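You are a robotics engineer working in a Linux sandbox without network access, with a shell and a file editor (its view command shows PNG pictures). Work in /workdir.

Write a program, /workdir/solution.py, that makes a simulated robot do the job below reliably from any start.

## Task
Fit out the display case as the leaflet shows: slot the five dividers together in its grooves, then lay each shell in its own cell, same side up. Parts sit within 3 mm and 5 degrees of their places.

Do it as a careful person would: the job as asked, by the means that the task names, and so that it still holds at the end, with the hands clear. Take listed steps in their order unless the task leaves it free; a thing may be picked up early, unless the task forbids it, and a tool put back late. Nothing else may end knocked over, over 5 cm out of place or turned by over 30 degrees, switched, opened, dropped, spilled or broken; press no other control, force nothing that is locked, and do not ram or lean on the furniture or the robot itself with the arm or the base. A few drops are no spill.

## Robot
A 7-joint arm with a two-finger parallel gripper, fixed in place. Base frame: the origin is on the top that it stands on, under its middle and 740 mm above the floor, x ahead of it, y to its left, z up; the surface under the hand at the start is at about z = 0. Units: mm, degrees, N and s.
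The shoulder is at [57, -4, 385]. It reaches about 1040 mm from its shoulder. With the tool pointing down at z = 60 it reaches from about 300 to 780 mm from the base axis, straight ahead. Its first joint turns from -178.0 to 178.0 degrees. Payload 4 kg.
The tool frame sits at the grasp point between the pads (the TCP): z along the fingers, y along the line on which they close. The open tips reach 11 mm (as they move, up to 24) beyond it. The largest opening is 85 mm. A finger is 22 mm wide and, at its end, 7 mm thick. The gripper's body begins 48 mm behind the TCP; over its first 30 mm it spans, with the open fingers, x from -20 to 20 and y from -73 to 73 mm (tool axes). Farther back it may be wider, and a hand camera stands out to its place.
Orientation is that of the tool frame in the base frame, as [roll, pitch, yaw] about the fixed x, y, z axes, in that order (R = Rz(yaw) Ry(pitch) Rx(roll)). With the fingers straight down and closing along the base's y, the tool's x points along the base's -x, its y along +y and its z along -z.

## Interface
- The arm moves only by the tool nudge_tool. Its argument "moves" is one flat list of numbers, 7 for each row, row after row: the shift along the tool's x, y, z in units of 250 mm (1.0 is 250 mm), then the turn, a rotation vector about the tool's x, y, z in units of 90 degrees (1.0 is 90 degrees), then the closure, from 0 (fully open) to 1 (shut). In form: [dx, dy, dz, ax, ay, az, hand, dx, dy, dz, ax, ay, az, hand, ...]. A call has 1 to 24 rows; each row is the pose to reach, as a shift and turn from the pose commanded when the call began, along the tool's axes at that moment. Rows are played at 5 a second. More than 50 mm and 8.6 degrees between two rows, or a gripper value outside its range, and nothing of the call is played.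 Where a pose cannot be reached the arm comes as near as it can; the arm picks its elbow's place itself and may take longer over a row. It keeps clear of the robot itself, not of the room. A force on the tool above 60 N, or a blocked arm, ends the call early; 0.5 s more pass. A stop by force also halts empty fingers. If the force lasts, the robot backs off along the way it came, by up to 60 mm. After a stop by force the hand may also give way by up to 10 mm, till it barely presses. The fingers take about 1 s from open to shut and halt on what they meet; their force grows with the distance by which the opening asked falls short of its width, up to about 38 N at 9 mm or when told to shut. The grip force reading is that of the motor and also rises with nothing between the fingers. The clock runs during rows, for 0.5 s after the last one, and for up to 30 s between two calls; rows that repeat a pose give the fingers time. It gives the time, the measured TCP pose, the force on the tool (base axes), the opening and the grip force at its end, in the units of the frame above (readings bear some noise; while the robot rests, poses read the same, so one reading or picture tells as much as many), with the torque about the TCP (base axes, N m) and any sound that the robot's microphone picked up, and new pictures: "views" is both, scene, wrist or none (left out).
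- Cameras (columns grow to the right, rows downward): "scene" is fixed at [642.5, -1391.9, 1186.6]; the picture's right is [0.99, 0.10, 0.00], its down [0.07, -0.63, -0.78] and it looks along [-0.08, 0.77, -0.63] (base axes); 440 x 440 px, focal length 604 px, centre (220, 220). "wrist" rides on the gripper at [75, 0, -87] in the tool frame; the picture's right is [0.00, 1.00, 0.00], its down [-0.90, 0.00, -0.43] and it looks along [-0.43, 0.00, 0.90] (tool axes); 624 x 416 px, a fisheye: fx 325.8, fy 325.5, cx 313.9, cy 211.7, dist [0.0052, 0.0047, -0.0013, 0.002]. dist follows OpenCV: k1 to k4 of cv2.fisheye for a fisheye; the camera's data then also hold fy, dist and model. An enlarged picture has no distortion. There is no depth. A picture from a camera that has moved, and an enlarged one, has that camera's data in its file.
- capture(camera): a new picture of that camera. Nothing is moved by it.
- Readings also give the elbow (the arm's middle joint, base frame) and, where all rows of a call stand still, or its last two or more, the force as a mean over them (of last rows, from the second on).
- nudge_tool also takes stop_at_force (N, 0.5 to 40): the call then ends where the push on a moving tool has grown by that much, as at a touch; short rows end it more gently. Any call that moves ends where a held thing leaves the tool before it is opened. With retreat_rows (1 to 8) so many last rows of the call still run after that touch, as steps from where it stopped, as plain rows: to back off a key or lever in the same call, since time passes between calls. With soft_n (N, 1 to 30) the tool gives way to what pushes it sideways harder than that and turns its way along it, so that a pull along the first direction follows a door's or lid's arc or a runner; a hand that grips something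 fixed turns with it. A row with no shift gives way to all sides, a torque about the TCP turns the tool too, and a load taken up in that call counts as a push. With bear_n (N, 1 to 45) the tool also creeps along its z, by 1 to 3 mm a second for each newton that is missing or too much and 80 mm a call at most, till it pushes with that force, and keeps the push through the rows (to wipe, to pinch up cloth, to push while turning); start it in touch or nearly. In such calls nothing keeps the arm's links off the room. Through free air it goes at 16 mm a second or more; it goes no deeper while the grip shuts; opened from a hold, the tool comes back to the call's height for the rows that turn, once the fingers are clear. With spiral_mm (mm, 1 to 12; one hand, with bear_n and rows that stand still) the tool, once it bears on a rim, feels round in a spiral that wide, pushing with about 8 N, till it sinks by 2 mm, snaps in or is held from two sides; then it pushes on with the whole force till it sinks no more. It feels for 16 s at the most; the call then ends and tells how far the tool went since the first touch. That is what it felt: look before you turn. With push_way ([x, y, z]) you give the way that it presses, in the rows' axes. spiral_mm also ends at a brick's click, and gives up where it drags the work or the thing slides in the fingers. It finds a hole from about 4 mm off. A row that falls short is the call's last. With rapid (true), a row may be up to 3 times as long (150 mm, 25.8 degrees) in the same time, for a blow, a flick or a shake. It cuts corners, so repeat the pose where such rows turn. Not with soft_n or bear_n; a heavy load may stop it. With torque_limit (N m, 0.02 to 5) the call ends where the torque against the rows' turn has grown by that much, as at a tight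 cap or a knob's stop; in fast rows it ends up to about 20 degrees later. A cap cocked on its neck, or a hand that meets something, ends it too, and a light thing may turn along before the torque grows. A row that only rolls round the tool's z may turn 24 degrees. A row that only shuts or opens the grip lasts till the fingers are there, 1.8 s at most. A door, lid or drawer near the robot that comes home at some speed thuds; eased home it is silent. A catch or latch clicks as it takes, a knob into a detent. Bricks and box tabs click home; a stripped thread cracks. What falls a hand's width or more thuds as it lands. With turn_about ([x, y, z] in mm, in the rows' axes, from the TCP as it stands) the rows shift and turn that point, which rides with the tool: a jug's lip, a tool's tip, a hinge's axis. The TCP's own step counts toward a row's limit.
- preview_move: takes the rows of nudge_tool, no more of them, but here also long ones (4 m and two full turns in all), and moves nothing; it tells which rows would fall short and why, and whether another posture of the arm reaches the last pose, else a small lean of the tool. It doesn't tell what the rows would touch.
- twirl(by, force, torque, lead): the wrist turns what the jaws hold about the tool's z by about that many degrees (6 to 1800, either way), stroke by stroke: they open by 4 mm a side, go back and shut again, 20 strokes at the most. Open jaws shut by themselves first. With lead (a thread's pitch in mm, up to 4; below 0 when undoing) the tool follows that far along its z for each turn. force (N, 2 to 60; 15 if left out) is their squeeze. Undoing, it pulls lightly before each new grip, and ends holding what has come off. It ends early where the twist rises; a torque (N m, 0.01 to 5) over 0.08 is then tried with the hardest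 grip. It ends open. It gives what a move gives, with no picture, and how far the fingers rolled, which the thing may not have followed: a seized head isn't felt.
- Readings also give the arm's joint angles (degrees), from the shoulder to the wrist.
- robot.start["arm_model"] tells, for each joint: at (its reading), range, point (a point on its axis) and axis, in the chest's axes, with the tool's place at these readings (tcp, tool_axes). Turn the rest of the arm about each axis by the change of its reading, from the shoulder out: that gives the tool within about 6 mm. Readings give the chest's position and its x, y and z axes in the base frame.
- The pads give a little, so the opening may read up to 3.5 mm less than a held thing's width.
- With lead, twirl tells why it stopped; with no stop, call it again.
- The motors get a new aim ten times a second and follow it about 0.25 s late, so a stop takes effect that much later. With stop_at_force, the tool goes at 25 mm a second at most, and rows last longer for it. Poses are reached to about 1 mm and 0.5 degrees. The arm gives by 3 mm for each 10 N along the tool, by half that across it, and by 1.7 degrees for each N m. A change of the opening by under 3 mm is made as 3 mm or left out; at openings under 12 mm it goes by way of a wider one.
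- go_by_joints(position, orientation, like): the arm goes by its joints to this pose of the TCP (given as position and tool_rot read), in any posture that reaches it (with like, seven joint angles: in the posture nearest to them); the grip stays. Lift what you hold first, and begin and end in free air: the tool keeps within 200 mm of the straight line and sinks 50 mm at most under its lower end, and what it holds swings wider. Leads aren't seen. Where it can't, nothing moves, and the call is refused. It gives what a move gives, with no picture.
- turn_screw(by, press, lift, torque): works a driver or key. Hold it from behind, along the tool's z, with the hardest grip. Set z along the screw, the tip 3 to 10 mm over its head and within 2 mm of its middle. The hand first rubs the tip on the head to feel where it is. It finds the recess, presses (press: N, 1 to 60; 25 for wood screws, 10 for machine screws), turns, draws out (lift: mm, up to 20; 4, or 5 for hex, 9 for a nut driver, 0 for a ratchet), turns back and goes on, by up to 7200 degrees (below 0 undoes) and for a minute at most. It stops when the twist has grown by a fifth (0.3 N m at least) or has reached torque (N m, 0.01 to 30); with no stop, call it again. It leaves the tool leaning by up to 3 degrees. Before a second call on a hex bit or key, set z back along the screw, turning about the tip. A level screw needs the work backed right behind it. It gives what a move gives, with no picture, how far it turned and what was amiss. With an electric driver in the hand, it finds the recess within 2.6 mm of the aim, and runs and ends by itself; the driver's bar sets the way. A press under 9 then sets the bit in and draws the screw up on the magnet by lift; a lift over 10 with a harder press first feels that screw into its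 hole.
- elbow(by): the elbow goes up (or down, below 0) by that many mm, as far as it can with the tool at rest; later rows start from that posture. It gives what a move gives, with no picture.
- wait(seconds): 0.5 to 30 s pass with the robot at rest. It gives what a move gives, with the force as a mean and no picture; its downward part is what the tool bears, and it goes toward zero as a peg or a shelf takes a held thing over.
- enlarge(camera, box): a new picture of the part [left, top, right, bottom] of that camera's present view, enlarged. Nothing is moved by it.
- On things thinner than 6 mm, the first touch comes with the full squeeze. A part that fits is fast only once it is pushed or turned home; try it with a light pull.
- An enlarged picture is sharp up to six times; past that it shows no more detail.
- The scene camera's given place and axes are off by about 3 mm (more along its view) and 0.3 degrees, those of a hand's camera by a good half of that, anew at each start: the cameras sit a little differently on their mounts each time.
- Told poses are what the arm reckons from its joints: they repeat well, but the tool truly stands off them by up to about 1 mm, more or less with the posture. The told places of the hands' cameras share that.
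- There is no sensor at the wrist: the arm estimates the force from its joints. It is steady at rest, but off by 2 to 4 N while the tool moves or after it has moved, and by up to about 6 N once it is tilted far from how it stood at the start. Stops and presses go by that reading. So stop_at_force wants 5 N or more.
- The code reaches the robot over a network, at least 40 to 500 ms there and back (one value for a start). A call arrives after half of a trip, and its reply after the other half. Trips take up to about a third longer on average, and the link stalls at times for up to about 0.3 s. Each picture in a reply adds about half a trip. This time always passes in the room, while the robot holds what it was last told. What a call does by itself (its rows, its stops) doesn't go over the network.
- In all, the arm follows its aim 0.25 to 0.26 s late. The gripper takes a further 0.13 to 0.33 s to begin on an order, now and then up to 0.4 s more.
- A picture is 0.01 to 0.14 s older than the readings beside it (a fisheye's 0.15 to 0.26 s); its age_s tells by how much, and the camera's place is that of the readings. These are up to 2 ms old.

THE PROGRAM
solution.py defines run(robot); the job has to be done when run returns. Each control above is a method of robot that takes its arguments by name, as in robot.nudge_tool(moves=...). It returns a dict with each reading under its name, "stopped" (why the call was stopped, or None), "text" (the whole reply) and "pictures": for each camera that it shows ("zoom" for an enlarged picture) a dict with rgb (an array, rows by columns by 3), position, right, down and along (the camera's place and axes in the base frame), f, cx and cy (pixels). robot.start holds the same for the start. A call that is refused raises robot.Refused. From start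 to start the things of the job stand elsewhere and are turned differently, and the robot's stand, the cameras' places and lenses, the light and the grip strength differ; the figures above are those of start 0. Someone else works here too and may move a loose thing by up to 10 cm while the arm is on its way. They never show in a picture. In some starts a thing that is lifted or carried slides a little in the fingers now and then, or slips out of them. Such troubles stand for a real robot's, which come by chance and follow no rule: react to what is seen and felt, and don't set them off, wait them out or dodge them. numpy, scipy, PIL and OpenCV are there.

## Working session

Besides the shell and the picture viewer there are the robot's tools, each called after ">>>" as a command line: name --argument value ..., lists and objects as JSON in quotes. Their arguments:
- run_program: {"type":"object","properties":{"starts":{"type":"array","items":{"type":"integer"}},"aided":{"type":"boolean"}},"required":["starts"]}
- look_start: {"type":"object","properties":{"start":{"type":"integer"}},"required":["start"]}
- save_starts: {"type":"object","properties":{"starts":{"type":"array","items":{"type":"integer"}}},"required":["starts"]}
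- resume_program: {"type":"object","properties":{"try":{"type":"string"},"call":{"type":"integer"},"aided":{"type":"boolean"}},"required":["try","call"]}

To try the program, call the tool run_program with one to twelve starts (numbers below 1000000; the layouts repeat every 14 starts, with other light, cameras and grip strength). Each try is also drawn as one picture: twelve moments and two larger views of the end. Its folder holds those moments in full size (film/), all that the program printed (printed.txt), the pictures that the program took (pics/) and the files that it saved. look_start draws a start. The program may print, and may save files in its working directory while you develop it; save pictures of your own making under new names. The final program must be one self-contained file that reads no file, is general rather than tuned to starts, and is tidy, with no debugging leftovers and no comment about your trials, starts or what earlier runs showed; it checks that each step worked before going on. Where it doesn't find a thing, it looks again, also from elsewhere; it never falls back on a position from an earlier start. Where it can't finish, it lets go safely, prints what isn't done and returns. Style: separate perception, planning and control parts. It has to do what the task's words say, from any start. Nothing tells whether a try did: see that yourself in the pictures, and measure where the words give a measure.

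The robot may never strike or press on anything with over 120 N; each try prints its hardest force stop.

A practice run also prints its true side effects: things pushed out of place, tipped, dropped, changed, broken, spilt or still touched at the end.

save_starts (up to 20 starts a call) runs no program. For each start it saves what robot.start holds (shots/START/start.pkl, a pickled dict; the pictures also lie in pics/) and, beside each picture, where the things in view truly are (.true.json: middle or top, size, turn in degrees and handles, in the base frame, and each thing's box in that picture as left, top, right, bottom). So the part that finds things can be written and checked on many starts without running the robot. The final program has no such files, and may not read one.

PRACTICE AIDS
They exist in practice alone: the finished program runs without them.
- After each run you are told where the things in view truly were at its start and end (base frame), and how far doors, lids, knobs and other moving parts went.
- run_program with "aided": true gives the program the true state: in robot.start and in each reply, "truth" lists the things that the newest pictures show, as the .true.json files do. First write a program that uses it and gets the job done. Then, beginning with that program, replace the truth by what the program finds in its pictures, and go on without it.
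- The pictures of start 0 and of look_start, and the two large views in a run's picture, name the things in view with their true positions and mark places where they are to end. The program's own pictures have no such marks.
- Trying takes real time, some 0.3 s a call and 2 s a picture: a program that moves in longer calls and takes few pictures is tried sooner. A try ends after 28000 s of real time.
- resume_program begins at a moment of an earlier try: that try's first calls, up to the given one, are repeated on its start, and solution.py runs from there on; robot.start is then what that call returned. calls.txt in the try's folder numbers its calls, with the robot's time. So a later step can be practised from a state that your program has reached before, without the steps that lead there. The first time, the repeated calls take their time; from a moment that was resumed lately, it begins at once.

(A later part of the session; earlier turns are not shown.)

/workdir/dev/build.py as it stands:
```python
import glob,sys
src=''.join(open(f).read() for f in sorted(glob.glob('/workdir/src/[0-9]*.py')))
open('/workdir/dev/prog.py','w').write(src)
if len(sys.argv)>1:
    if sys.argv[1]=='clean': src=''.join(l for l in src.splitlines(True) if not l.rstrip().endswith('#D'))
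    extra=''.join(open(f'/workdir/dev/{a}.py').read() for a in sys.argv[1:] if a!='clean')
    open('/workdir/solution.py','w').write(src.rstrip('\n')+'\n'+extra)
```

>>> resume_program --try "039_start574" --call 141

```text
start 574: the program ran to its end; ended at 378 s after 146 calls; force stops 0; side effects: none; picture: runs/044_start574/film.png
truly, at the start (base frame, mm): display case middle [472.0, -66.0, 20.0], turned -46.0 degrees; long divider middle [195.0, 161.0, 19.0], turned -42.0 degrees; long divider middle [249.0, 221.0, 19.0], turned -42.0 degrees; short divider middle [168.0, 131.0, 19.0], turned -42.0 degrees; short divider middle [222.0, 191.0, 19.0], turned -42.0 degrees; short divider middle [275.0, 250.0, 19.0], turned -42.0 degrees; scallop shell middle [697.0, -236.0, 16.0], turned 29.0 degrees; cockle shell middle [655.0, -369.0, 19.0], turned 44.0 degrees; mussel shell middle [696.0, -147.0, 16.0], turned 53.0 degrees; clam shell middle [654.0, -280.0, 16.0], turned 68.0 degrees; whelk shell middle [786.0, -238.0, 18.0], turned 27.0 degrees; snail shell middle [564.0, -279.0, 19.0], turned 20.0 degrees; turret shell middle [699.0, -325.0, 16.0], turned 55.0 degrees; periwinkle shell middle [741.0, -193.0, 18.0], turned 40.0 degrees; urchin shell middle [608.0, -235.0, 18.0], turned 31.0 degrees; tiger cowrie shell middle [743.0, -282.0, 18.0], turned 66.0 degrees
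truly, at the end (base frame, mm): display case middle [472.0, -66.0, 20.0], turned -46.0 degrees; long divider middle [460.0, -76.0, 19.0], turned 134.0 degrees; long divider middle [505.0, -33.0, 19.0], turned -46.0 degrees; short divider middle [168.0, 131.0, 19.0], turned -42.0 degrees; short divider middle [222.0, 191.0, 19.0], turned -42.0 degrees; short divider middle [275.0, 250.0, 19.0], turned -42.0 degrees; scallop shell middle [697.0, -236.0, 16.0], turned 29.0 degrees; cockle shell middle [655.0, -369.0, 19.0], turned 44.0 degrees; mussel shell middle [696.0, -147.0, 16.0], turned 53.0 degrees; clam shell middle [654.0, -280.0, 16.0], turned 68.0 degrees; whelk shell middle [786.0, -238.0, 18.0], turned 27.0 degrees; snail shell middle [564.0, -279.0, 19.0], turned 20.0 degrees; turret shell middle [699.0, -325.0, 16.0], turned 55.0 degrees; periwinkle shell middle [741.0, -193.0, 18.0], turned 40.0 degrees; urchin shell middle [608.0, -235.0, 18.0], turned 31.0 degrees; tiger cowrie shell middle [743.0, -282.0, 18.0], turned 66.0 degrees
[145 375s]    seated 0.99 [0.   0.11 0.02]
[145 375s] done True
```

```bash
cd /workdir/dev; grep -E "STRAY|drag|divider: |notches|stray grip|done" ../runs/044_start574/out.txt | cut -c1-130; python3 build.py harness sdrop
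```

```text
[39 228s]    notches [399.   3.] 0
[39 228s] STRAY [ 380.8 -151.     3.7] -47.1 [-0.   -1.    0.07]
[48 247s]    drag [ 12. -28. -15.] [-26. -24.  -0.] [-0.2  0.2 -3. ] [ 0.1 -0.2  6. ]
[73 278s]    notches [409.   5.] 0
[73 278s] STRAY [ 358.4 -171.5    4.1] -47.2 [-0.01 -1.    0.06]
[77 283s]    stray grip [ -0. -19. -10.] 38.2
[81 292s]    stray gripped 22.1 [0.3 1.1 3.4] [ 0.1 -0.1  1.2]
[145 375s] done True
```

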